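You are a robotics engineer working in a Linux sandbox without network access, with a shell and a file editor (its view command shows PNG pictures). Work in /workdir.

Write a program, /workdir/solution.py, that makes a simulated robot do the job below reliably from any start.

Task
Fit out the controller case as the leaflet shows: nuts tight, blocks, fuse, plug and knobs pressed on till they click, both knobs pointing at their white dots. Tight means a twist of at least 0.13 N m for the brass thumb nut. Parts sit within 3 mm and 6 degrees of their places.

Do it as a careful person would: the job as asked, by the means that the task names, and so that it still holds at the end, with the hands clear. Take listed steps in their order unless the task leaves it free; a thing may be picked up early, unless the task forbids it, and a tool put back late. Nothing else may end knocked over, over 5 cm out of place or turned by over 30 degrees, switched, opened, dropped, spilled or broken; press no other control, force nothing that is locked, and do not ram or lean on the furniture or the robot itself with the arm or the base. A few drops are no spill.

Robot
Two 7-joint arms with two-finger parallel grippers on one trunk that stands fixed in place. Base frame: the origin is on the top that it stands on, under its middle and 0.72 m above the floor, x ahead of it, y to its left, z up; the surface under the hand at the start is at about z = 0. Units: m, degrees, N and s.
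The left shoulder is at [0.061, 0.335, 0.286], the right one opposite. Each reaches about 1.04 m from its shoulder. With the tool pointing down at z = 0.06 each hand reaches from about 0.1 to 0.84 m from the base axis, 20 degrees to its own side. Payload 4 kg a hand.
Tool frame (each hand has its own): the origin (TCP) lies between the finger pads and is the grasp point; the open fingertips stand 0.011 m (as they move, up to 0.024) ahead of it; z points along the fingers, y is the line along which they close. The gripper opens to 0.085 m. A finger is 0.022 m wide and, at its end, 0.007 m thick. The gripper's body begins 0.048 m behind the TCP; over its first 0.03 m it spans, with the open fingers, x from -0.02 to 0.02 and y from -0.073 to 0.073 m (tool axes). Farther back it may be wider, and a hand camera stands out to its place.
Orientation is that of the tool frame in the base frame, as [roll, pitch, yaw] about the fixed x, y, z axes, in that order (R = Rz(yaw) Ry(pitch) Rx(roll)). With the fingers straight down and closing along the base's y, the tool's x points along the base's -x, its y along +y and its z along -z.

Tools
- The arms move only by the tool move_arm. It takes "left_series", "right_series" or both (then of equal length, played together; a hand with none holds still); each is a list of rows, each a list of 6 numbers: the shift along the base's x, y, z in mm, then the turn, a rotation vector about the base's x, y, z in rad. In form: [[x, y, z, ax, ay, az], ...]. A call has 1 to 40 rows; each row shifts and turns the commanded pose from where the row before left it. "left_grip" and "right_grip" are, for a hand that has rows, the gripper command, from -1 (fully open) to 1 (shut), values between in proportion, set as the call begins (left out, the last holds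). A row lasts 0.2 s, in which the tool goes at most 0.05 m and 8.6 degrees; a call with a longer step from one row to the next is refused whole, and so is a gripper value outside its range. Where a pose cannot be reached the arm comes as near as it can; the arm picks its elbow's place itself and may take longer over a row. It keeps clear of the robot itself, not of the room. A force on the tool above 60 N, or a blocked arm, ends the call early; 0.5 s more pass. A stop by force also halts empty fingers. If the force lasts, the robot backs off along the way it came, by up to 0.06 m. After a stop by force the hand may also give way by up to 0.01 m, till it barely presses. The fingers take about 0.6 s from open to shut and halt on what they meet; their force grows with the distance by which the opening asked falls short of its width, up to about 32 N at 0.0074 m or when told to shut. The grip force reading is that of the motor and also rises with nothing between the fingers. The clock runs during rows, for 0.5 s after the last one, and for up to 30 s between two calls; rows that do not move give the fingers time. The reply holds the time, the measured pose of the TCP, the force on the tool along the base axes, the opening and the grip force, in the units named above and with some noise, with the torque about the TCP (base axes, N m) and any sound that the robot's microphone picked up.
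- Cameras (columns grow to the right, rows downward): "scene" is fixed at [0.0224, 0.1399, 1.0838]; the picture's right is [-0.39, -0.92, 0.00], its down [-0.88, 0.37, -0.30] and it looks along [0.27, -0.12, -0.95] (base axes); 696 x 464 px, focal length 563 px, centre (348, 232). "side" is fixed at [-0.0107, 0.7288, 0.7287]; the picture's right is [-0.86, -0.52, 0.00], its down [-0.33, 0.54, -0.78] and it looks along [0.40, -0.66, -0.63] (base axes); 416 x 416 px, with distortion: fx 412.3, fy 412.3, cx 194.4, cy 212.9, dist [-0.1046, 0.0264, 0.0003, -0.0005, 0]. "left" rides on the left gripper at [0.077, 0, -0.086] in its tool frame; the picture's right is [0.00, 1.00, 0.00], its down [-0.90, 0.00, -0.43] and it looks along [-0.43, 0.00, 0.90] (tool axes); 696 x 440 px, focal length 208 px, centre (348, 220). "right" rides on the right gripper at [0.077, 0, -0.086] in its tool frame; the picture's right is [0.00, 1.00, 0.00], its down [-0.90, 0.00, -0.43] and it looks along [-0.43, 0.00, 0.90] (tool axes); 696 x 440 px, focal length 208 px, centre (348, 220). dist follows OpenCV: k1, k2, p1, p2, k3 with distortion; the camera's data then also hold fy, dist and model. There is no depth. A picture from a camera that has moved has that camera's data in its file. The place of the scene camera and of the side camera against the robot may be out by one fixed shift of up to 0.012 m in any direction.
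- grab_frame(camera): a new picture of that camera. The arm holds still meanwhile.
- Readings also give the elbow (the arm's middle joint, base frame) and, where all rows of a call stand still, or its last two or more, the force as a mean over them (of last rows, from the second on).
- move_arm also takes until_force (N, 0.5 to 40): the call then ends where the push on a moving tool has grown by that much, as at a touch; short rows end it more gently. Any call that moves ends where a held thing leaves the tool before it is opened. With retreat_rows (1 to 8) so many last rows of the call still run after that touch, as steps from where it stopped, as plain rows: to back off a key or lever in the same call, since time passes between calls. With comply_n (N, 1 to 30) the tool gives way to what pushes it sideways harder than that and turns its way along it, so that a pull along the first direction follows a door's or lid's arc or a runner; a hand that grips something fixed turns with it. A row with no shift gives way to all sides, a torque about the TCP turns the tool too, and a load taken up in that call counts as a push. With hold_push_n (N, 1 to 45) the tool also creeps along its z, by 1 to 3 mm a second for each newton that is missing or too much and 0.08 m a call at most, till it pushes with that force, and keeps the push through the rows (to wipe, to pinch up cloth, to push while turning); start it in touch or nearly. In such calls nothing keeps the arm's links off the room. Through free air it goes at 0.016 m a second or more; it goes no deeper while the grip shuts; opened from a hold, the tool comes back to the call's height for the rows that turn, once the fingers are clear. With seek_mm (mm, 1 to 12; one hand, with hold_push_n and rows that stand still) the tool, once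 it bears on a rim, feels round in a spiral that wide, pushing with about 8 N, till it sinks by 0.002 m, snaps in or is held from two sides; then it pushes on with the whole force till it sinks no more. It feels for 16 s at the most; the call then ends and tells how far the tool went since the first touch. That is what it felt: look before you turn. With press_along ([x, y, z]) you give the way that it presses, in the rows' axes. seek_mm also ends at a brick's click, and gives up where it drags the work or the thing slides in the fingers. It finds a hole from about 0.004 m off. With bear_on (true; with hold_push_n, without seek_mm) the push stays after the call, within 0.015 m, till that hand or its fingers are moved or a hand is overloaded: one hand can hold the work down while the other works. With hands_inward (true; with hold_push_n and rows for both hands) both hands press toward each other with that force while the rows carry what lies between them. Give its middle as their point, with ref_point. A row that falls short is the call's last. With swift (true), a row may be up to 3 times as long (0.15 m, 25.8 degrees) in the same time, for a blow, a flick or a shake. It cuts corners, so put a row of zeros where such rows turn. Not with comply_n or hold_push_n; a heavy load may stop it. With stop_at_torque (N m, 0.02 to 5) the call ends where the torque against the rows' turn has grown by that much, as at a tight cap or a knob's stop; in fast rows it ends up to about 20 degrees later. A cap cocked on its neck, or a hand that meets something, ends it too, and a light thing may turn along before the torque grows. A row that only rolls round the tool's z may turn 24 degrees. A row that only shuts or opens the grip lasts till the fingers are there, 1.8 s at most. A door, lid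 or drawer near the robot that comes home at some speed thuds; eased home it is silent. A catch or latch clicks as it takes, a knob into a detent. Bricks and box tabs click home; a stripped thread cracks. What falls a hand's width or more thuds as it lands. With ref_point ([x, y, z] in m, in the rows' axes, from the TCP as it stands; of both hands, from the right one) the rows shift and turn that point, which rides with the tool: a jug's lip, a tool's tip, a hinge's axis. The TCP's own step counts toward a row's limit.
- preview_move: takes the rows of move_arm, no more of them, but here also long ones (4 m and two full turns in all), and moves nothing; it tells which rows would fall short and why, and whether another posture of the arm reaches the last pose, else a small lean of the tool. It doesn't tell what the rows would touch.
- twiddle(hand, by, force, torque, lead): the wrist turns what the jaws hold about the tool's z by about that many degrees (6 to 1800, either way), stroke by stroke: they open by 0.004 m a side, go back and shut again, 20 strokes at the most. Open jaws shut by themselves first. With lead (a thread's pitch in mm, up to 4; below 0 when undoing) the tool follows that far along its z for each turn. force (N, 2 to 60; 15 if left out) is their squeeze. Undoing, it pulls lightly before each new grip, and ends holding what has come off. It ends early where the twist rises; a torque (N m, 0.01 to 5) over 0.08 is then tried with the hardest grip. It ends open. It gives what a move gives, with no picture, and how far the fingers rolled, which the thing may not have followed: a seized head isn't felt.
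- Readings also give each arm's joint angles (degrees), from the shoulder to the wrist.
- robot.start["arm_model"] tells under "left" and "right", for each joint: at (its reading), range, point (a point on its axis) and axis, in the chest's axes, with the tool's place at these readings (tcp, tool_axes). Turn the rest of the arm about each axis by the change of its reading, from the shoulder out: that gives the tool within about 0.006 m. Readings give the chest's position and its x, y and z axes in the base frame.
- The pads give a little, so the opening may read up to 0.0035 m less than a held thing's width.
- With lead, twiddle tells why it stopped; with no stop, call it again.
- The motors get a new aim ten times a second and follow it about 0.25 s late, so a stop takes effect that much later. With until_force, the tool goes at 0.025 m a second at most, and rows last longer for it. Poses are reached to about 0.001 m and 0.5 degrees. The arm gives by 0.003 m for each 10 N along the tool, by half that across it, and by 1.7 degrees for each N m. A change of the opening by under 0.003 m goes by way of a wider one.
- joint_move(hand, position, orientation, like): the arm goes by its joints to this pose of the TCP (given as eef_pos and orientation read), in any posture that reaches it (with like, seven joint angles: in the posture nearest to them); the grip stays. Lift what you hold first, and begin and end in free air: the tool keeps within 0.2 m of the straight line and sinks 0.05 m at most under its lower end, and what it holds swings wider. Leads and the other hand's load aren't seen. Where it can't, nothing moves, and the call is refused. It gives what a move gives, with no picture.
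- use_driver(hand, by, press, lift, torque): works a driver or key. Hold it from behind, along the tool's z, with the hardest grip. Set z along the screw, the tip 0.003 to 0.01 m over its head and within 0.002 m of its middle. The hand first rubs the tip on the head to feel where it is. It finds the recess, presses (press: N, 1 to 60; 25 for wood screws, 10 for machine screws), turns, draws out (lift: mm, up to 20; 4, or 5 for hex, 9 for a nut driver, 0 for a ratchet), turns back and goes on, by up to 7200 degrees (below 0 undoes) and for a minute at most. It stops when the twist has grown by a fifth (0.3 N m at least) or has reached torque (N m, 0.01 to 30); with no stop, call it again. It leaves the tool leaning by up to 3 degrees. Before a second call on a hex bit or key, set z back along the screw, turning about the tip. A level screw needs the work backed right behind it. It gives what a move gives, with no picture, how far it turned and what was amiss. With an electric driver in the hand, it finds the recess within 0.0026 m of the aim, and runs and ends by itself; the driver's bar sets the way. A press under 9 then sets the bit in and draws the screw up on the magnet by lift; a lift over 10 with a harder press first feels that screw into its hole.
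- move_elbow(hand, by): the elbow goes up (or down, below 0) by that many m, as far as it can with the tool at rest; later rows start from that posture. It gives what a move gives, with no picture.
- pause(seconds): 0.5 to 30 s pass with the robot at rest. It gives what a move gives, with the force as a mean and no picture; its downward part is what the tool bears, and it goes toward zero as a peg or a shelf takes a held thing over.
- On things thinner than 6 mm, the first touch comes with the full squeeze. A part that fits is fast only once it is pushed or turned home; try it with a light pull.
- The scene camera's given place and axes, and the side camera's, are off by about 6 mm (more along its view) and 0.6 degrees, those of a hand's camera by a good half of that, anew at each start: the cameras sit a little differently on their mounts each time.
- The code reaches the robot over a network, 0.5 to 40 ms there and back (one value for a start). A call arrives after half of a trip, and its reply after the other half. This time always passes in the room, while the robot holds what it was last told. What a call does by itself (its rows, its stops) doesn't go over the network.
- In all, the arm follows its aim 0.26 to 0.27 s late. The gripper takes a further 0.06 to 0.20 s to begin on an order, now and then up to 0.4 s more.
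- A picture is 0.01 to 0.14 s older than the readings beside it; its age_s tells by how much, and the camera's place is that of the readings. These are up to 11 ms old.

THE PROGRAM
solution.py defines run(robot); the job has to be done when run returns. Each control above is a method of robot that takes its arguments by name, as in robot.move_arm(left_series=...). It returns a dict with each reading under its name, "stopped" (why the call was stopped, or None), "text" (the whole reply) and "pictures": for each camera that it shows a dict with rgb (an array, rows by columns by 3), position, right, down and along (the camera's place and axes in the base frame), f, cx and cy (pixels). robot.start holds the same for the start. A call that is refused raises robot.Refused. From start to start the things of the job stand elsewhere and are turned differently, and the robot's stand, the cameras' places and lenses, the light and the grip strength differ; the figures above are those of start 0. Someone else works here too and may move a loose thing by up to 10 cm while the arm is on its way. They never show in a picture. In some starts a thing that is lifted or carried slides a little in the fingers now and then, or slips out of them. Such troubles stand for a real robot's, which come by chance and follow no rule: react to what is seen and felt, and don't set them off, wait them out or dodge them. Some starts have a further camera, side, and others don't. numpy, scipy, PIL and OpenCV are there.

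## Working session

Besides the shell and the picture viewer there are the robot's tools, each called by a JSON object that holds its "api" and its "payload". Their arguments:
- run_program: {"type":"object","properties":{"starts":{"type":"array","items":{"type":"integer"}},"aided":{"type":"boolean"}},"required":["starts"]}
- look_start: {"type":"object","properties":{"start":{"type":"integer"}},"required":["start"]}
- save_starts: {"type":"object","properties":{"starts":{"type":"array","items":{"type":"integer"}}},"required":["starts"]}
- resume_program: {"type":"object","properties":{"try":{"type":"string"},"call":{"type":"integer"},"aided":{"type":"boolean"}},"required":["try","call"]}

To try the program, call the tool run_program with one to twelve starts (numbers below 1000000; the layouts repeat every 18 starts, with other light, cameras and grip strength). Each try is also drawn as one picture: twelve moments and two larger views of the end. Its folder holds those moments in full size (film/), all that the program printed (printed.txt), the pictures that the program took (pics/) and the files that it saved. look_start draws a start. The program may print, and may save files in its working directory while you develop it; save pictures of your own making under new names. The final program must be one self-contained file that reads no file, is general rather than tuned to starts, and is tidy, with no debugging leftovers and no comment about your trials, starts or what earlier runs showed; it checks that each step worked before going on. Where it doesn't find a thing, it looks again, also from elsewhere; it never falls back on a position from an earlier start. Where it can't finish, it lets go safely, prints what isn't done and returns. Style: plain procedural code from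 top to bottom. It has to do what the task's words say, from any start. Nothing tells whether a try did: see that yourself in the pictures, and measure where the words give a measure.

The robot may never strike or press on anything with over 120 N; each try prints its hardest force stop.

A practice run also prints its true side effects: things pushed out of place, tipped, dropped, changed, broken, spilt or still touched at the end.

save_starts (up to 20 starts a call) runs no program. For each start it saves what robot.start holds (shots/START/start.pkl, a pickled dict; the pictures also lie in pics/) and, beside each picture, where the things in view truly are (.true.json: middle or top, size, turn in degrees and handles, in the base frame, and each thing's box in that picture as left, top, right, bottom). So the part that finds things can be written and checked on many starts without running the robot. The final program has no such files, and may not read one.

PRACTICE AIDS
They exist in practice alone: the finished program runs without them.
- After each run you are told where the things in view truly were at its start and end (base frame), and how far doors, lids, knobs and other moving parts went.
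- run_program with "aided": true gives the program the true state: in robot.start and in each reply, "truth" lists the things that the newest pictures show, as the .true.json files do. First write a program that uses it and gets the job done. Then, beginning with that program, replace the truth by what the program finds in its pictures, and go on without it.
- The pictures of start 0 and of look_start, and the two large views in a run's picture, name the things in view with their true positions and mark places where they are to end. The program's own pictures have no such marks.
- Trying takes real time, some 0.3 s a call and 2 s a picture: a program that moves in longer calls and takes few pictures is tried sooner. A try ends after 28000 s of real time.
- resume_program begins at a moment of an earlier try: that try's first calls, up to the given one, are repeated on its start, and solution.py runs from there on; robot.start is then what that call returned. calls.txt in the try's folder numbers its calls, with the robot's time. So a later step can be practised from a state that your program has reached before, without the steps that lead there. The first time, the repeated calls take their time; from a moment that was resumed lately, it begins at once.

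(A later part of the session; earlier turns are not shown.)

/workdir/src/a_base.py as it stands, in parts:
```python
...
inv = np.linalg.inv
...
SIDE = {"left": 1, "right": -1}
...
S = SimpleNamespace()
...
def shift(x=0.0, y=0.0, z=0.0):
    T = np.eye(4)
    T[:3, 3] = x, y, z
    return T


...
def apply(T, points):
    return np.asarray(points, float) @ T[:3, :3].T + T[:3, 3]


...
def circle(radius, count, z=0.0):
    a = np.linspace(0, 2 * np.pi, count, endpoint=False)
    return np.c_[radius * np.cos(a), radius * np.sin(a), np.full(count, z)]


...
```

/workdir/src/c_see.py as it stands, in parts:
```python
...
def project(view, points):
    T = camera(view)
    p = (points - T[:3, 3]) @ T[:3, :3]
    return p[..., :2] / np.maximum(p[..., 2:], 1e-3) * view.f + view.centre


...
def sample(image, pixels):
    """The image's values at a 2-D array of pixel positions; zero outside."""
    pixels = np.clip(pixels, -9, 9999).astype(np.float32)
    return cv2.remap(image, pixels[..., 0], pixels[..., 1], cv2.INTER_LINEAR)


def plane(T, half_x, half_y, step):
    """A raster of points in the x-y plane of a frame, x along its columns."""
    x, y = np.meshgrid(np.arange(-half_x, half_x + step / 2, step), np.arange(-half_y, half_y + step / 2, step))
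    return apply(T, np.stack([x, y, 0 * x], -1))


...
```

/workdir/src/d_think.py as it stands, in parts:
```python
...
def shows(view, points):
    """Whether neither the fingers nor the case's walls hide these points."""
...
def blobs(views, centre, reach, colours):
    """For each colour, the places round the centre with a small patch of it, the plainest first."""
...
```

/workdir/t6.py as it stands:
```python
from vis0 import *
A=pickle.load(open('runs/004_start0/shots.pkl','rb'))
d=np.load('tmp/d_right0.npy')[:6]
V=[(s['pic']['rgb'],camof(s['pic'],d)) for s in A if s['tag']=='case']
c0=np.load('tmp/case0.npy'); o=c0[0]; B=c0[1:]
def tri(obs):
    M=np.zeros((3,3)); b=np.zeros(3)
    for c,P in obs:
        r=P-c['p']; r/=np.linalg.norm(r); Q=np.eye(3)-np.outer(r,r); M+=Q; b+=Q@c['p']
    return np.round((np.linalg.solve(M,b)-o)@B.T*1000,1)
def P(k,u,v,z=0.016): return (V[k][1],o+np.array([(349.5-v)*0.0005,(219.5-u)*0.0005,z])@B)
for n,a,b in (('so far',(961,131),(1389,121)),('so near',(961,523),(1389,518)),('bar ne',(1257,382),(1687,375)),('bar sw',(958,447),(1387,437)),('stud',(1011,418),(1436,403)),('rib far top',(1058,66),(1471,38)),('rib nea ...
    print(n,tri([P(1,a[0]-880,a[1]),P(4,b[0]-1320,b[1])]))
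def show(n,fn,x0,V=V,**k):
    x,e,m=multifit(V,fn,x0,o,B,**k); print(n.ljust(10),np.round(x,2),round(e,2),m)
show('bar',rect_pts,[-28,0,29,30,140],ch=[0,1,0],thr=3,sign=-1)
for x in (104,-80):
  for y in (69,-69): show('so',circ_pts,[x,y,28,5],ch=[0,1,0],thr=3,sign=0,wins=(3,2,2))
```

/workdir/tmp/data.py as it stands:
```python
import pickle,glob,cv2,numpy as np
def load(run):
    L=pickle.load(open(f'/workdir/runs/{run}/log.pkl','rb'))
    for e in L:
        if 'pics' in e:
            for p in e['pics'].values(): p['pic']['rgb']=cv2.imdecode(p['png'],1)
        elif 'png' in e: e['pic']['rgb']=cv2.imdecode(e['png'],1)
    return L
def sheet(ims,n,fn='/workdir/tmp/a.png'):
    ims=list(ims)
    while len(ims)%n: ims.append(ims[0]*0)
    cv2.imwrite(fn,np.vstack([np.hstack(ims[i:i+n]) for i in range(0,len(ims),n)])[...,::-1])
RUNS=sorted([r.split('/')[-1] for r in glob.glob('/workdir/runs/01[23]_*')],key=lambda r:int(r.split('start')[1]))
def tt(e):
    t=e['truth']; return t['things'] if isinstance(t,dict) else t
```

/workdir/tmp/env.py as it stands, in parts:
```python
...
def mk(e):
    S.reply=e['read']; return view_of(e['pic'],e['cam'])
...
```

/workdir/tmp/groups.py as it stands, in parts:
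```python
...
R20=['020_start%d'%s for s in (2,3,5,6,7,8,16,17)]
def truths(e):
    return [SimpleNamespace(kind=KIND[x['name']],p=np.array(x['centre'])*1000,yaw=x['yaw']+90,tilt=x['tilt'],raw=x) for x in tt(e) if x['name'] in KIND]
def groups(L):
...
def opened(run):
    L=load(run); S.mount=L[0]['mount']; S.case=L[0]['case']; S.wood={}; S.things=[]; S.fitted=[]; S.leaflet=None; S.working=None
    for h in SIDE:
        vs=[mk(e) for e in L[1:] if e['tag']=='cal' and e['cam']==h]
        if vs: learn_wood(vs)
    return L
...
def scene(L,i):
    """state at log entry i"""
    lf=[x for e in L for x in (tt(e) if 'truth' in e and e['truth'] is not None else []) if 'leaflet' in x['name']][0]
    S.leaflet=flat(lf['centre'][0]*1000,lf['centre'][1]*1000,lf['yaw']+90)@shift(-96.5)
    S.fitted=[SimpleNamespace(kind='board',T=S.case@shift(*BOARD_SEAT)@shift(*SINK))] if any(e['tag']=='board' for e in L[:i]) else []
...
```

```bash
cd /workdir; cat src/e_job.py
```

```text
# ---------------------------------------------------------------- choosing grasps

def upright(T):
    return T[2, 2] > 0.9


def lean_of(T):
    return np.degrees(np.arccos(np.clip(-T[2, 2], -1, 1)))


def height_of(kind, T):
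    up = np.abs(T[2, :3])
    if kind in ROUND:
        up = np.array([norm(up[:2]), 0, up[2]])
    return min(up @ SIZE[kind], 17.6 if kind == "nut" else np.inf)


def spans(thing, firm):
    """Where the fingers can close on a thing: heading, width, offset along its side, and skew.

    A firm grasp is square and in the middle. Across its short side the plug is pinched beside its lead.
    """
    R, size = thing.T[:3, :3], SIZE[thing.kind]
    if thing.kind in ROUND and abs(R[2, 2]) > 0.9:
        return [(across, size[0], 0, 0) for across in range(0, 360, 15)]
    loose = not firm and thing.kind not in ROUND + ("board",)
    offsets = [(0, -8, 8) if loose else (0,)] * 2
    if thing.kind == "plug":
        offsets[0] = (-14, 14) if loose else ()
    if thing.kind == "board":
        offsets[1] = ()
    skews = (0, -15, 15) if loose and upright(thing.T) else (0,)
    return [(heading(R[:, i]) + flip + skew, size[i], offset, abs(skew)) for i in (0, 1) if abs(R[2, i]) < 0.5
            for flip in (0, 180) for offset in offsets[i] for skew in skews]


def room(hand, T, gap, boxes):
    """The clearance at a low tool pose and at hover height over it; below zero if it won't do."""
    low, balls = solve(hand, T), gripper(gap)
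    high = None if low is None else solve(hand, at_height(T, HOVER))
    if high is None or np.abs(high - low).max() > 45 or apply(T, balls[:, :3])[:, 2].min() < 1.5:
        return -1.0
    return min(clearance(hand, q, balls, boxes) for q in (low, high))


def under_lead(balls):
    """Whether any of the balls would lift the lead on its way up."""
    d = S.lead[:, None] - balls[:, :3]
    return ((norm(d[..., :2], axis=2) < balls[:, 3] + 7) & (d[..., 2] > -balls[:, 3] - 2)).any()


def entry_for(hand, thing, T, width, gap, boxes):
    """The sideways shift at which to come down and go up again clear of the lead, and its cost."""
    balls = carried(T, np.vstack([gripper(gap), gripper(width)]))
    if thing.kind == "plug":
        return np.zeros(3), 0
    balls = np.vstack([balls, carried(thing.T, outline(thing.kind))])
    for aside in (0, 25, -25, 45, -45):
        entry = aside * np.cross(T[:3, 1], (0, 0, 1))
        if not under_lead(balls + np.r_[entry, 0]) and all(
                room(hand, shift(*entry * k) @ T, gap, boxes) > 3 for k in (0.5, 1) if aside):
            return entry, 4 * abs(aside)
    return np.zeros(3), 1000


def grasps(thing, leans, firm):
    """The ways in which the hands can take a thing where it lies, the handiest first."""
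    height, ways = height_of(thing.kind, thing.T), []
    tips = 12 if thing.kind == "board" else np.clip(height - 11, 3, 8) if upright(thing.T) else 2.5
    for hand in S.hands:
        boxes = obstacles(hand, thing)
        for (across, width, offset, skew), lean in itertools.product(spans(thing, firm), leans):
            c, s = np.cos(np.radians(lean)), np.sin(np.radians(lean))
            middle = flat(*thing.T[:2, 3], across - 90, thing.T[2, 3] - height / 2 + tips + 9 * c + 11 * abs(s))
            for back in (0, 3, 6, 9) if lean and not upright(thing.T) else (0,):
                T = middle @ shift(offset - back * np.sign(s)) @ turn("y", -lean) @ DOWN @ shift(z=-15)
                for spare in (20, 12) if skew else (20, 12, 7):
                    free = room(hand, T, width + spare, boxes)
                    if free > 1 + spare / 5:
                        entry, cost = entry_for(hand, thing, T, width, width + spare, boxes)
                        cost += 4 * abs(lean) + 6 * (20 - spare) - 6 * min(free, 10) + 10 * (back + abs(offset) + skew)
                        cost += np.abs(solve(hand, T) - joints(hand)).max() / 4 + 40 * (hand != S.working)
                        ways.append(SimpleNamespace(hand=hand, take=T, width=width, gap=width + spare, entry=entry,
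                                                    grasp=gripped(thing, T), boxes=boxes, cost=cost,
                                                    slack=6 if skew or thing.kind == "plug" else 1.5))
                        break
    return sorted(ways, key=lambda way: way.cost)


def gripped(thing, tool):
    """The thing's pose in the tool frame, once the fingers have centred and squared it."""
    H = inv(tool) @ thing.T
    H[1, 3] = 0
    axis = H[:3, np.abs(H[1, :3]).argmax()]
    if thing.kind in ROUND:
        axis = np.array([0, 1, 0]) - H[1, 2] * H[:3, 2]
    square = Rotation.align_vectors([[0, np.sign(axis[1]), 0]], [axis])[0]
    H[:3, :3] = square.as_matrix() @ H[:3, :3]
    return H


def winding(plug, way, put):
    """How far the plug is left turned from its heading on the board, counting whole turns."""
    now = wrap(heading(plug.T[:2, 1]) - heading(S.case[:2, 1]))
    near = apply(inv(plug.T), S.lead[norm(S.lead - plug.T[:3, 3], axis=1) < 40])
    if abs(now) > 120 and near[:, 1].sum() * now < 0:
        now -= 360 * np.sign(now)
    path = [links(way.hand, q)[2] for q in np.linspace(solve(way.hand, way.take), solve(way.hand, put), 12)]
    return abs(now + sum(wrap(heading(b[:2, 1]) - heading(a[:2, 1])) for a, b in zip(path, path[1:])))


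def fitting_plan(thing, seats):
    """The handiest way to bring a thing straight to one of the seats, or None."""
    plans = []
    for leans in ((0,), (15, -15, 30, -30), (45, -45)):
        for way, seat in itertools.product(grasps(thing, leans, True)[:60], seats):
            put = seat @ inv(way.grasp)
            free = room(way.hand, put, way.width + 8, way.boxes) if lean_of(put) <= STEEPEST[thing.kind] else -1
            if free < 1.5 or thing.kind == "plug" and winding(thing, way, put) > 180:
                continue
            roll = solve(way.hand, put)[6]
            cost = way.cost + 4 * lean_of(put) - 6 * min(free, 8)
            cost += 3 * (SIDE[way.hand] * roll + 160) if thing.kind == "nut" else abs(
                roll - solve(way.hand, way.take)[6]) / 4
            plans.append((cost, way, seat))
        if any(cost < 300 for cost, _, _ in plans):
            break
    return min(plans, key=lambda plan: plan[0], default=None)


def free_spots(thing):
    """Bare places on the bench, well apart, where a thing can be set down; the handiest first."""
    boxes, need = obstacles(S.working, thing), 140 if thing.kind == "board" else 45
    local = grid(np.arange(-200, 161, 20), np.arange(-400, 341, 20), [5])
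    points = apply(S.case, local[np.abs(local[:, 1]) > 125 + need])
    spots = []
    for p in sorted(points, key=lambda p: norm(p - S.case[:3, 3]) + norm(p - thing.T[:3, 3]) / 2):
        if len(spots) == 12 or any(norm(p[:2] - spot) < 50 for spot in spots):
            continue
        if thing.kind == "plug":
            handy = norm(p - apply(S.case, SWITCH)) < 260 and apply(inv(S.case), p)[1] > 0
        else:
            handy = not under_lead(np.r_[p, need][None])
        if handy and distance(np.r_[p, 0][None], boxes) > need and bare(p, need):
            spots.append(p[:2])
    return spots


def landing(thing, grasp, spot, yaw):
    """The pose in which a thing so held can be set down: upright, or as near to it as the wrist can tip it."""
    lean = wrap(heading((-grasp[2, 2], -grasp[0, 2])))
    while abs(lean) > 50:
        lean -= 90 * np.sign(lean)
    R = turn("z", yaw) @ turn("y", -lean) @ DOWN @ grasp
    R[:3, 3] = *spot, height_of(thing.kind, R) / 2
    return R


def staging_plan(thing, seats):
    """The handiest way to move a thing to a free spot from which it can be fitted, or None."""
    ways, spots, useless = grasps(thing, (0, 15, -15, 30, -30, 45, -45), False), free_spots(thing), set()
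    ways.sort(key=lambda way: way.cost - 400 * landing(thing, way.grasp, (0, 0), 0)[2, 2])
    for way in ways[:80]:
        turns = heading(way.take[:2, 1]) - 90 + np.array([0, 45, -45, 90, -90, 135, -135, 180])
        for (i, spot), yaw in itertools.product(enumerate(spots), turns):
            goal = landing(thing, way.grasp, spot, yaw)
            put = goal @ inv(way.grasp)
            if i in useless or room(way.hand, put, way.width + 10, way.boxes) < 5:
                continue
            if thing.kind == "plug" and winding(thing, way, put) > 140:
                continue
            there, thing.T = thing.T, goal
            good = not upright(goal) or fitting_plan(thing, seats) is not None
            thing.T = there
            if good:
                return way.cost, way, goal
            useless.add(i)
    return None


# ---------------------------------------------------------------- taking and setting down

def sink(hand, depth, force):
    """Go straight down, or till something pushes back."""
    slide(hand, (0, 0, -depth), step=3.0, until_force=force)


def pick(thing, way):
    """Take the thing this way, after a last look at it, and lift it."""
    hand, entry = way.hand, shift(*way.entry)
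    take_turn(hand)
    grip(hand, way.gap)
    travel(hand, at_height(entry @ way.take, HOVER))
    step_to(hand, shift(z=45) @ entry @ way.take)
    before = thing.T
    confirm(hand, thing)
    spin = 0 if thing.kind in ROUND and abs(before[2, 2]) > 0.9 else heading((thing.T @ inv(before))[:2, 0])
    take = flat(*thing.T[:2, 3], spin) @ shift(*-before[:2, 3]) @ way.take
    step_to(hand, shift(z=28) @ entry @ take)
    sink(hand, 28, 5)
    if way.entry.any():
        slide(hand, -way.entry, step=3.0, until_force=5)
    if norm(where(hand)[:3, 3] - take[:3, 3]) > 4.5:
        raise Trouble(f"the fingers met something beside the {thing.kind}")
    grip(hand, 0)
    if not -4.5 < opening(hand) - way.width < way.slack:
        grip(hand, way.gap)
        raise Trouble(f"the fingers didn't close on the {thing.kind} alone")
    thing.grasp, thing.gap, S.held = gripped(thing, where(hand)), opening(hand), thing
    if way.entry.any():
        slide(hand, (0, 0, 2))
        slide(hand, way.entry, step=4.0)
    slide(hand, (0, 0, 12), step=4.0)
    rise(hand)


def bring(hand, thing, goal, above):
    """Carry the held thing to a height over its goal, allowing for how it sits in the fingers."""
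    travel(hand, at_height(goal @ inv(thing.grasp), HOVER), thing)
    for _ in range(3):
        before = thing.grasp
        check_hold(hand, thing)
        T = shift(z=above) @ goal @ inv(thing.grasp)
        if where(hand)[2, 3] < T[2, 3] + 10 and np.abs(thing.grasp - before).max() < 0.5:
            return
        step_to(hand, T)


def let_go(hand, thing):
    thing.T, S.held = where(hand) @ thing.grasp, None
    grip(hand, thing.gap + 9)
    slide(hand, (0, 0, 30), step=8.0)
    rise(hand)


def set_down(hand, thing, goal):
    bring(hand, thing, goal, 14)
    sink(hand, 20, 3)
    let_go(hand, thing)


def recover():
    """After a mishap: raise the hand, and put down what it holds."""
    hand, thing = S.working, S.held
    S.aim[hand] = where(hand)
    rise(hand)
    if thing is not None:
        boxes, now = obstacles(hand, thing), heading(where(hand)[:2, 1]) - 90
        for spot, yaw in itertools.product(free_spots(thing), (0, 45, -45, 90, -90, 135, -135, 180)):
            goal = landing(thing, thing.grasp, spot, now + yaw)
            put = goal @ inv(thing.grasp)
            if room(hand, shift(z=8) @ put, thing.gap + 10, boxes) > 5:
                return set_down(hand, thing, goal)
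        raise Trouble(f"there is no room to put the {thing.kind} down")


# ---------------------------------------------------------------- fitting

def over_seat(hand, thing, seat):
    return (where(hand) @ thing.grasp)[2, 3] - seat[2, 3]


def feel_in(hand, force, reach):
    """Feel round for the hole, and push the held part into it."""
    down = {} if lean_of(where(hand)) < 3 else {"press_along": [0, 0, -1]}
    rows(hand, [np.zeros(6)] * 2, hold_push_n=force, seek_mm=reach, **down)


def lay_board(hand, thing, seat):
    bring(hand, thing, seat, 20)
    sink(hand, 24, 7)
    if over_seat(hand, thing, seat) > 3:
        feel_in(hand, 7, 4)
    if over_seat(hand, thing, seat) > 4:
        raise Trouble("the board doesn't go over the studs")
    let_go(hand, thing)


def screw_on(hand, thing, seat):
    """Set a nut on its stud, start the thread and twist it tight."""
    bring(hand, thing, seat, 17)
    sink(hand, 15, 3)
    if over_seat(hand, thing, seat) > 6:
        feel_in(hand, 5, 3)
    T = where(hand) @ thing.grasp
    if norm(T[:2, 3] - seat[:2, 3]) > 3:
        raise Trouble("the nut came down beside its stud")
    count = int(min(40, (165 - SIDE[hand] * joints(hand)[6]) / 8))
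    rows(hand, [[0, 0, 0, 0, 0, -np.radians(8)]] * count, hold_push_n=4,
         ref_point=((T - where(hand))[:3, 3] / 1000).tolist())
    if slide(hand, (0, 0, 6), step=1.0, until_force=4) is None:
        raise Trouble("the nut's thread didn't take")
    thing.T, S.held = where(hand) @ thing.grasp, None
    grip(hand, 28)
    step_to(hand, flat(*thing.T[:2, 3], heading(where(hand)[:2, 1]) - 90, seat[2, 3] + 26) @ DOWN)
    for _ in range(6):
        stopped = act("twiddle", hand=hand, by=1800, lead=0.8, torque=0.18)
        S.aim[hand] = where(hand)
        if stopped:
            break
    slide(hand, (0, 0, 30), step=8.0)
    rise(hand)
    if not stopped or "torque" not in stopped:
        raise Trouble("the nut didn't come tight")


def press_on(hand, thing, seat):
    """Press a block, the fuse, a knob or the plug on till it clicks."""
    above = 20 if thing.kind == "knob" else 15
    bring(hand, thing, seat, above)
    S.clicked = False
    sink(hand, above + 7, 12)
    if not S.clicked:
        slide(hand, (0, 0, 3))
        feel_in(hand, 16, 3)
    if not S.clicked:
        raise Trouble(f"the {thing.kind} didn't click home")
    let_go(hand, thing)


def fit(kind, seat):
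    """Fetch a part of this kind and fit it at its seat; tells whether that worked."""
    yaws = {"nut": range(0, 360, 15), "block4": (0, 180), "block3": (0, 180), "fuse": (0, 180)}.get(kind, (0,))
    seats = [seat @ turn("z", yaw) for yaw in yaws]
    for _ in range(12):
        try:
            recover()
            thing = locate(kind)
            plan = fitting_plan(thing, seats)
            staging = staging_plan(thing, seats) if plan is None or plan[0] > 900 else None
            if staging is not None and (plan is None or staging[0] < 900):
                _, way, goal = staging
                pick(thing, way)
                set_down(way.hand, thing, goal)
                continue
            if plan is None:
                raise Trouble(f"no hand can take the {kind} where it lies")
            _, way, goal = plan
            pick(thing, way)
            {"board": lay_board, "nut": screw_on}.get(kind, press_on)(way.hand, thing, goal)
            thing.T = goal
            S.things = [other for other in S.things if other is not thing]
            S.fitted.append(thing)
            return True
        except Trouble as trouble:
            print(f"{kind}: {trouble}")
    return False
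```

```bash
cd /workdir; cat tmp/aided.py; echo ------; cat tmp/dev.py; echo ------; cat tmp/groups.py; echo -----; cat tmp/t6.py; echo ----; cat tmp/f.sh
```

```text
# ---- aided stand-ins for perception
import time
EV=[]
def ev(*a):
    EV.append(f"{S.reply['time_s']:.0f} "+' '.join(str(np.round(x,1)) if isinstance(x,(float,np.ndarray)) else str(x) for x in a))
_act=act
def act(name,**k):
    st=_act(name,**k); h=k.get('hand') or ('left' if 'left_series' in k else 'right')
    heard=[l for l in S.reply['text'].splitlines() if l.startswith('heard')]
    if st or heard or name=='twiddle' or 'hold_push_n' in k or 'until_force' in k:
        ev('   ',name,{a:b for a,b in k.items() if 'series' not in a and a not in('position','orientation','like','hand','ref_point')},'->',str(st)[:110],heard,where(h)[:3,3],'lean',lean_of(where(h)),'F',np.array(S.reply[h+'_ft_force']),'gap',opening(h))
    return st
def tlist(t): return t['things'] if isinstance(t,dict) else t
def full_things(t):
    t=tlist(t); out=[]
    lead=[x for x in t if 'lead' in x['name']]
    if lead: S.truelead=np.array(lead[0]['corners'])*1000
    for x in t:
        if x['name'] not in KIND: continue
        k=KIND[x['name']]; c=np.array(x['centre'])*1000; T=flat(c[0],c[1],x['yaw']+90,c[2])
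        if k=='board': T=T@shift(SINK[0],0,0)
        elif x['tilt']>3:
            opts=[T@turn(a,s*x['tilt']) for a in 'yx' for s in (1,-1)]
            if k=='plug': T=min(opts,key=lambda o:norm(S.truelead-apply(o,(-6.5,0,4)),axis=1).min())
            else: T=min(opts,key=lambda o:abs(np.abs(o[2,:3])@SIZE[k]-1000*(x['foot_top_z'][1]-x['foot_top_z'][0])))
        out.append(SimpleNamespace(kind=k,T=T,tilt=x['tilt'],raw=x))
    return out
TAG=['']
def take_picture(hand):
    S.seen=shot(hand,TAG[0]); return view_of(LOG[-1]['pic']|{'rgb':cv2.imdecode(LOG[-1]['png'],1)},hand)
def shot(hand,tag):
    act('pause',seconds=0.5); r=snap(hand,tag); LOG[-1]['held']=None if S.held is None else (S.held.kind,S.held.grasp.copy(),S.held.gap)
    L=[x for x in tlist(r['truth']) if 'leaflet' in x['name']]
    if L: S.leaflet=flat(L[0]['centre'][0]*1000,L[0]['centre'][1]*1000,L[0]['yaw']+90)@shift(-96.5)
    return full_things(r['truth'])
def is_fitted(t): return any(norm(t.T[:3,3]-f.T[:3,3])<6 for f in S.fitted)
def survey():
    if S.working: park(S.working)
    r=snap('scene','scene'); seen=[t for t in full_things(r['truth']) if not is_fitted(t)]
    for t in seen:
        old=[o for o in S.things if o.kind==t.kind]
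        if old: min(old,key=lambda o:norm(o.T[:3,3]-t.T[:3,3])).T=t.T
        else: S.things.append(t)
def around(thing):
    kind=thing.kind
    for k in range(2):
        p=thing.T[:3,3]; TAG[0]='side '+kind; n=len(LOG); views=look_around(p,(215,280) if kind!='board' else (290,),3)
        for e in LOG[n:]: e['group']=n; e['target']=p.copy()
        seen=[t for e in LOG[n:] for t in full_things(e['truth']) if t.kind==kind and not is_fitted(t) and not any(o is not thing and norm(o.T[:3,3]-t.T[:3,3])<4 for o in S.things)]
        if not seen: raise Trouble('not seen')
        t=min(seen,key=lambda t:norm(t.T[:3,3]-p)); ev('locate',kind,t.T[:3,3],'moved',norm(t.T[:3,3]-p),'tilt',t.tilt,len(views)); thing.T=t.T
        if norm(t.T[:3,3]-p)<45: break
    return thing
def locate(kind): return around(min([t for t in S.things if t.kind==kind],key=lambda t:norm(t.T[:3,3]-S.case[:3,3])))
def confirm(hand,thing):
    seen=[t for t in shot(hand,'pre '+thing.kind) if t.kind==thing.kind and norm(t.T[:3,3]-thing.T[:3,3])<12]
    if not seen: raise Trouble('it has been moved')
    thing.T=seen[0].T; ev('pick',hand,thing.kind,'lean',lean_of(where(hand)),'gap',opening(hand))
def check_hold(hand,thing):
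    seen=[t for t in shot(hand,'hold '+thing.kind) if t.kind==thing.kind]
    if not seen: ev('hold unseen'); return
    now=where(hand)@thing.grasp; t=min(seen,key=lambda t:norm(t.T[:3,3]-now[:3,3]))
    d=apply(inv(where(hand)),t.T[:3,3])-thing.grasp[:3,3]
    ev('hold',thing.kind,'d',d,'tilt',t.tilt,'dyaw',float(wrap(t.raw['yaw']+90-heading(now[:2,0]))),'gap',opening(hand))
    if norm(d)>1.5: thing.grasp=shift(d[0],0,d[2])@thing.grasp
def bare(p,r): return p[0]>150
def setup(robot):
    S.robot=robot; S.reply=robot.start; S.clicked=False; S.working=None; S.fitted=[]; S.held=None; S.lead=np.zeros((0,3))
    S.aim={h:where(h) for h in SIDE}
    tr=tlist(robot.start['truth']); S.things=full_things(tr)
    cs=[c for c in S.truelead if abs(c[2]-57)<1.5]; yaw=45 if cs[0][0]>500 else 0
    S.case=flat(*cs[0][:2],yaw)@shift(-SWITCH[0],-SWITCH[1])
    L=[x for x in tr if 'leaflet' in x['name']]
    S.leaflet=flat(L[0]['centre'][0]*1000,L[0]['centre'][1]*1000,L[0]['yaw']+90)@shift(-96.5) if L else S.case@shift(187,0)
    S.hands=[h for h in SIDE if norm((S.case[:3,3]-shoulder(h))[:2])<800]
    S.rest={h:rest_posture(h) for h in SIDE}
    LOG.append(dict(tag='start',truth=tr,case=S.case,pics={n:dict(pic={k:v for k,v in p.items() if k!='rgb'},png=cv2.imencode('.png',p['rgb'])[1]) for n,p in robot.start['pictures'].items()},read={k:v for k,v in S.reply.items() if k not in('pictures','text','truth','arm_model')}))
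    S.mount={None:np.eye(4),'left':np.eye(4),'right':np.eye(4)}
def case_views(hand,tag='cal',n=6):
    views=[]; yaw=heading(S.case[:2,0]); C=apply(S.case,(0,0,RIM)); take_turn(hand); grip(hand,85); TAG[0]=tag
    sides=sorted((1,-1),key=lambda s:vantage(hand,[apply(S.case,(0,-20*s,290))],C,(yaw+90*s,))[0])
    for s in sides:
        for eye in ((-60,-40*s,400),(0,-20*s,290),(0,-45*s,226))[::1 if s==sides[0] else -1]:
            if len(views)<n:
                v=look(C,[apply(S.case,eye)],[hand],(yaw+90*s,))
                if v: views.append(v)
    return views
def run(robot):
    t0=time.time(); setup(robot); rng=np.random.default_rng(int(S.things[0].T[0,3]))
    try:
        for hand in S.hands:
            views=case_views(hand); c=calibrate(hand,views) if views else None
            ev('cal',hand,len(views),None if c is None else (S.debug[0],round(S.debug[1],2),S.debug[2][6:].round(1).tolist()))
            if c is not None: S.case=c
        LOG[0]['mount']=dict(S.mount); LOG[0]['case']=S.case
        TAG[0]='survey'
        for p in ((-30,-270),(-250,-220),(-290,20),(-130,230),(100,230)):
            try: ev('survey',p,len(look_around(apply(S.case,(*p,0)),(340,),1)))
            except Trouble as e: ev('survey',e)
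        S.board=S.case@shift(*BOARD_SEAT)
        ev('board',fit('board',S.board@shift(*SINK))); case_views(S.working,'board',3)
        for i,thing in enumerate(sorted(S.things,key=lambda t:t.kind=='plug')):
            for k in range(2):
                try:
                    recover(); around(thing)
                    if abs(apply(inv(S.case),thing.T[:3,3])[1])<90: break
                    ways=grasps(thing,(0,15,-15,30,-30),True)
                    if not ways: ev('no way'); break
                    w=ways[0]; pick(thing,w); h=w.hand; check_hold(h,thing)
                    if k==1 and rng.random()<0.4 and thing.kind!='plug': goal=flat(*apply(S.case,(rng.uniform(-90,100),rng.uniform(-60,60),0))[:2],0)
                    else: goal=flat(*free_spots(thing)[rng.integers(3)],0)
                    T=where(h); T[:2,3]=goal[:2,3]; T=T@turn('y',rng.choice([-25,-12,12,25]))
                    if solve(h,T) is not None: travel(h,T,thing)
                    check_hold(h,thing); thing.T=at_height(where(h)@thing.grasp,10); S.held=None; grip(h,60); act('pause',seconds=1)
                    if k==1: around(thing)
                except Trouble as e: ev('trouble',thing.kind,e)
    finally:
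        dump(); open('ev.txt','w').write('\n'.join(EV)); print('sim',S.reply['time_s'],'wall',round(time.time()-t0))
------

# ---- dev helpers
import pickle
KIND={'circuit board':'board','brass thumb nut':'nut','four-way terminal block':'block4','three-way terminal block':'block3','pointer knob':'knob','cube fuse':'fuse','switch plug':'plug'}
LOG=[]
def true_things(t):
    t=t['things'] if isinstance(t,dict) else t
    out=[]
    for x in t:
        if x['name'] in KIND:
            k=KIND[x['name']]; c=np.array(x['centre'])*1000
            T=flat(c[0],c[1],x['yaw']+90,c[2])
            if k=='board': T=T@shift(SINK[0],0,0)
            out.append(SimpleNamespace(kind=k,T=T,tilt=x['tilt']))
    return out
def snap(cam,tag):
    r=S.robot.grab_frame(camera=cam); p=r['pictures'][cam]
    LOG.append(dict(tag=tag,cam=cam,pic={k:v for k,v in p.items() if k!='rgb'},png=cv2.imencode('.png',p['rgb'])[1],truth=r.get('truth'),read={k:v for k,v in S.reply.items() if k not in('pictures','text','truth','arm_model')}))
    return r
def dump(): pickle.dump(LOG,open('log.pkl','wb'))
------
# builds tmp/groups.pkl: light-weight list of 3-view groups, pre and hold pictures with truth
SRC=['a_base','b_arm','c_look','c_see','d_shape']+(['d_think'] if __import__('os').path.exists('/workdir/src/d_think.py') else [])+['e_job']
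exec(open('/workdir/tmp/env.py').read())
KIND={'circuit board':'board','brass thumb nut':'nut','four-way terminal block':'block4','three-way terminal block':'block3','pointer knob':'knob','cube fuse':'fuse','switch plug':'plug'}
R20=['020_start%d'%s for s in (2,3,5,6,7,8,16,17)]
def truths(e):
    return [SimpleNamespace(kind=KIND[x['name']],p=np.array(x['centre'])*1000,yaw=x['yaw']+90,tilt=x['tilt'],raw=x) for x in tt(e) if x['name'] in KIND]
def groups(L):
    G={}
    for i,e in enumerate(L):
        if 'group' in e: G.setdefault(e['group'],[]).append(e)
    out=[]
    for g,es in G.items():
        kind=es[0]['tag'].split()[1]
        c=[t for e in es for t in truths(e) if t.kind==kind]
        if not c: continue
        t=min(c,key=lambda t:norm(t.p-es[0]['target']))
        out.append((g,kind,t,es))
    return out
def crop(v,p,r=24,k=3):
    c=project(v,p); M=np.array([[k,0,k*(r-c[0])],[0,k,k*(r-c[1])]])
    return cv2.warpAffine(v.rgb,M,(2*r*k,2*r*k),flags=cv2.INTER_CUBIC).clip(0,255).astype(np.uint8)

def opened(run):
    L=load(run); S.mount=L[0]['mount']; S.case=L[0]['case']; S.wood={}; S.things=[]; S.fitted=[]; S.leaflet=None; S.working=None
    for h in SIDE:
        vs=[mk(e) for e in L[1:] if e['tag']=='cal' and e['cam']==h]
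        if vs: learn_wood(vs)
    return L
def draw(v,kind,T,p=None,r=24,k=3,col=(255,0,255)):
    p=T[:3,3] if p is None else p
    im=crop(v,p,r,k).copy(); c=project(v,p); sh=SHAPE[kind]
    t=apply(inv(T),camera(v)[:3,3]); t/=norm(t); l,rr=sh[:,6:9]@t,sh[:,9:12]@t
    w=(np.abs((l>0)*1.-(rr>0))+sh[:,12]*np.clip(3*np.minimum(l,rr),0,1))*(t[2]<=sh[:,14])
    for q in (project(v,apply(T,sh[w>.3,:3]))-c+r)*k: cv2.circle(im,(int(round(q[0])),int(round(q[1]))),0,col,-1)
    return im
def scene(L,i):
    """state at log entry i"""
    lf=[x for e in L for x in (tt(e) if 'truth' in e and e['truth'] is not None else []) if 'leaflet' in x['name']][0]
    S.leaflet=flat(lf['centre'][0]*1000,lf['centre'][1]*1000,lf['yaw']+90)@shift(-96.5)
    S.fitted=[SimpleNamespace(kind='board',T=S.case@shift(*BOARD_SEAT)@shift(*SINK))] if any(e['tag']=='board' for e in L[:i]) else []
def tilt_of(T): return np.degrees(np.arccos(np.clip(T[2,2],-1,1)))
def draw(v,kind,T,p=None,r=24,k=3,col=(255,0,255)):
    p=T[:3,3] if p is None else p
    im=crop(v,p,r,k).copy(); c=project(v,p); sh=SHAPE[kind]
    t=apply(inv(T),camera(v)[:3,3]); t/=norm(t); l,rr=sh[:,6:9]@t,sh[:,9:12]@t
    w=(np.abs((l>0)*1.-(rr>0))+sh[:,12]*np.clip(3*np.minimum(l,rr),0,1))*(t[2]<=sh[:,14])
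    for s in sh[w>.3]:
        a,b=((project(v,apply(T,[s[:3]-s[3:6]/4,s[:3]+s[3:6]/4]))-c+r)*k).round().astype(int).clip(-999,9999)
        cv2.line(im,tuple(map(int,a)),tuple(map(int,b)),col,1)
    return im
-----
exec(open('/workdir/tmp/groups.py').read())
cv2.setNumThreads(1)
TRUE={s:(395,10,0) for s in range(18)}|{8:(295,10,0),11:(295,10,0),10:(345,10,0),9:(395,-290,0),15:(345,-240,0),17:(345,-240,0),1:(697,-421,45)}
if 'a' in sys.argv[1]:
  for s in range(18):
    st=pickle.load(open(f'shots/{s}/start.pkl','rb')); S.reply=st; S.mount={None:np.eye(4),'left':np.eye(4),'right':np.eye(4)}; o=[]
    T=guess_case([view_of(p,n if n in SIDE else None) for n,p in st['pictures'].items() if n!='side'])
    print(s,f"{S.debug[0]:.2f} e{norm(T[:2,3]-TRUE[s][:2]):.0f} y{heading(T[:2,0]):.0f} d{S.debug[1][1]:.2f}",end=' | ')
if 'b' in sys.argv[1]:
  for run in R20:
    L=opened(run); s=int(run[9:]); scene(L,0); lf=S.leaflet; S.leaflet=None; S.hands=list(SIDE)
    cal=[mk(e) for e in L[1:] if e['tag']=='cal']; sv=[mk(e) for e in L[1:] if e['tag']=='survey']
    S.mount={None:np.eye(4),'left':np.eye(4),'right':np.eye(4)}
    g=guess_case(cal[::3]); d=S.debug; c=calibrate(cal,g); S.case=c
    t0=time.time(); l=fit_leaflet(cal[::3]+sv); t1=time.time(); S.leaflet=l; q=S.debug
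    b=fit_board(cal+sv,S.case[:3,3],700); t2=time.time()
    tb=[t for t in truths(L[0]) if t.kind=='board'][0]; Tb=flat(*tb.p[:2],tb.yaw,tb.p[2])@shift(SINK[0])
    print(s,f"{d[0]:.3f} {d[1][1]-d[1][0]:.2f}",g[:2,3]-TRUE[s][:2],'cal',c[:2,3]-TRUE[s][:2],round(heading(c[:2,0]),2),'leaf',(l-lf)[:2,3],round(q,2),round(t1-t0,1),'board',(b.T-Tb)[:3,3],round(wrap(heading(b.T[:2,0])-tb.yaw),1),round(b.quality,2),round(t2-t1,1))
    tr=[t for t in truths(L[0]) if t.kind!='board']; cols=("green","pink","brass","black","white"); t0=time.time()
    S.things=[b]
    for col,pl in zip(cols,blobs(cal+sv,S.case[:3,3],540,cols)):
        print('   ',col,''.join('X' if any(norm((t.p-p)[:2])<12 and PAINT[t.kind][0]==col for t in tr) else 'o' if any(norm((t.p-p)[:2])<20 for t in tr) else 'b' if norm((p-tb.p)[:2])<130 else '.' for p in pl)[:40],end='')
    print(' t',round(time.time()-t0,1))
----
f () 
{ 
    awk -v a=$2 -v b=$3 '$1>=a && $1<=b' runs/$1/ev.txt | sed -E "s/; the commanded pose is now the measured one//; s/; the commanded pose.*\[\] \[/ [/; s/stopped in row/row/; s/\((left|right) hand\)//; s/move_arm//; s/'//g; s/ +/ /g; s/the force on the tool changed by as much as was asked/touch/; s/it sank and bears again, or is held from two sides/sank/;s/; the commanded pose is now t//" | cut -c1-170;
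    echo
}
```

View /workdir/start0/pics/000_scene.png

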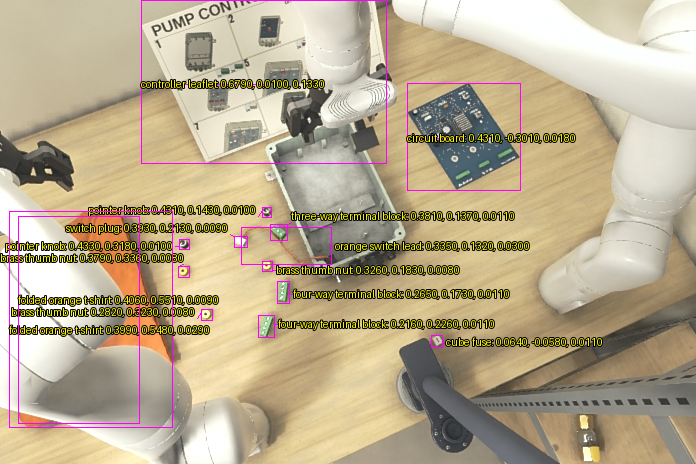

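```bash
cd /workdir; export OMP_NUM_THREADS=1 OPENBLAS_NUM_THREADS=1; cat tmp/env.py; cat > tmp/t7.py <<'E'
exec(open('/workdir/tmp/groups.py').read())
cv2.setNumThreads(1)
ims=[]
for run in [R20[i] for i in (0,4,5,7)]:
    L=opened(run); scene(L,0); S.hands=list(SIDE)
    cal=[mk(e) for e in L[1:] if e['tag']=='cal']; sv=[mk(e) for e in L[1:] if e['tag']=='survey']
    views=cal+sv
    pts=plane(S.case@shift(-100,0,9),330,480,3)
    seen=[(v,shows(v,pts),project(v,pts)) for v in views]
    cnt=sum(c for _,c,_ in seen)
    rgb=sum(c[...,None]*sample(v.rgb,p) for v,c,p in seen)/np.maximum(cnt,1)[...,None]
    im=cv2.resize(rgb.astype(np.uint8),None,fx=2,fy=2)
    tr=[t for t in truths(L[0]) if t.kind!='board']
    for col,pl,c in zip(("black","white"),blobs(views,S.case[:3,3],540,("black","white")),((255,0,0),(0,0,255))):
        for i,p in enumerate(pl[:12]):
            q=(apply(inv(S.case),p)[:2]-(-430,-480))/1.5
            cv2.circle(im,tuple(map(int,q)),9,c,1); cv2.putText(im,str(i),(int(q[0])+9,int(q[1])),0,0.4,c)
    ims.append(im)
cv2.imwrite('tmp/a.png',np.hstack(ims)[...,::-1])
E
python tmp/t7.py
```

```text
import sys,time; sys.path.insert(0,'/workdir/tmp')
from data import *
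exec(''.join(open(f'/workdir/src/{n}.py').read() for n in SRC))
np.set_printoptions(suppress=True,precision=2,linewidth=200)
import json
S.mount={None:np.eye(4),'left':np.eye(4),'right':np.eye(4)}
def mk(e):
    S.reply=e['read']; return view_of(e['pic'],e['cam'])
def truecase(L):
    lead=[x for x in L[0]['truth'] if 'lead' in x['name']][0]; cs=[c for c in lead['corners'] if abs(c[2]-0.057)<0.0015]
    c=np.array(cs[0])*1000-SWITCH; return flat(c[0],c[1],0)
```

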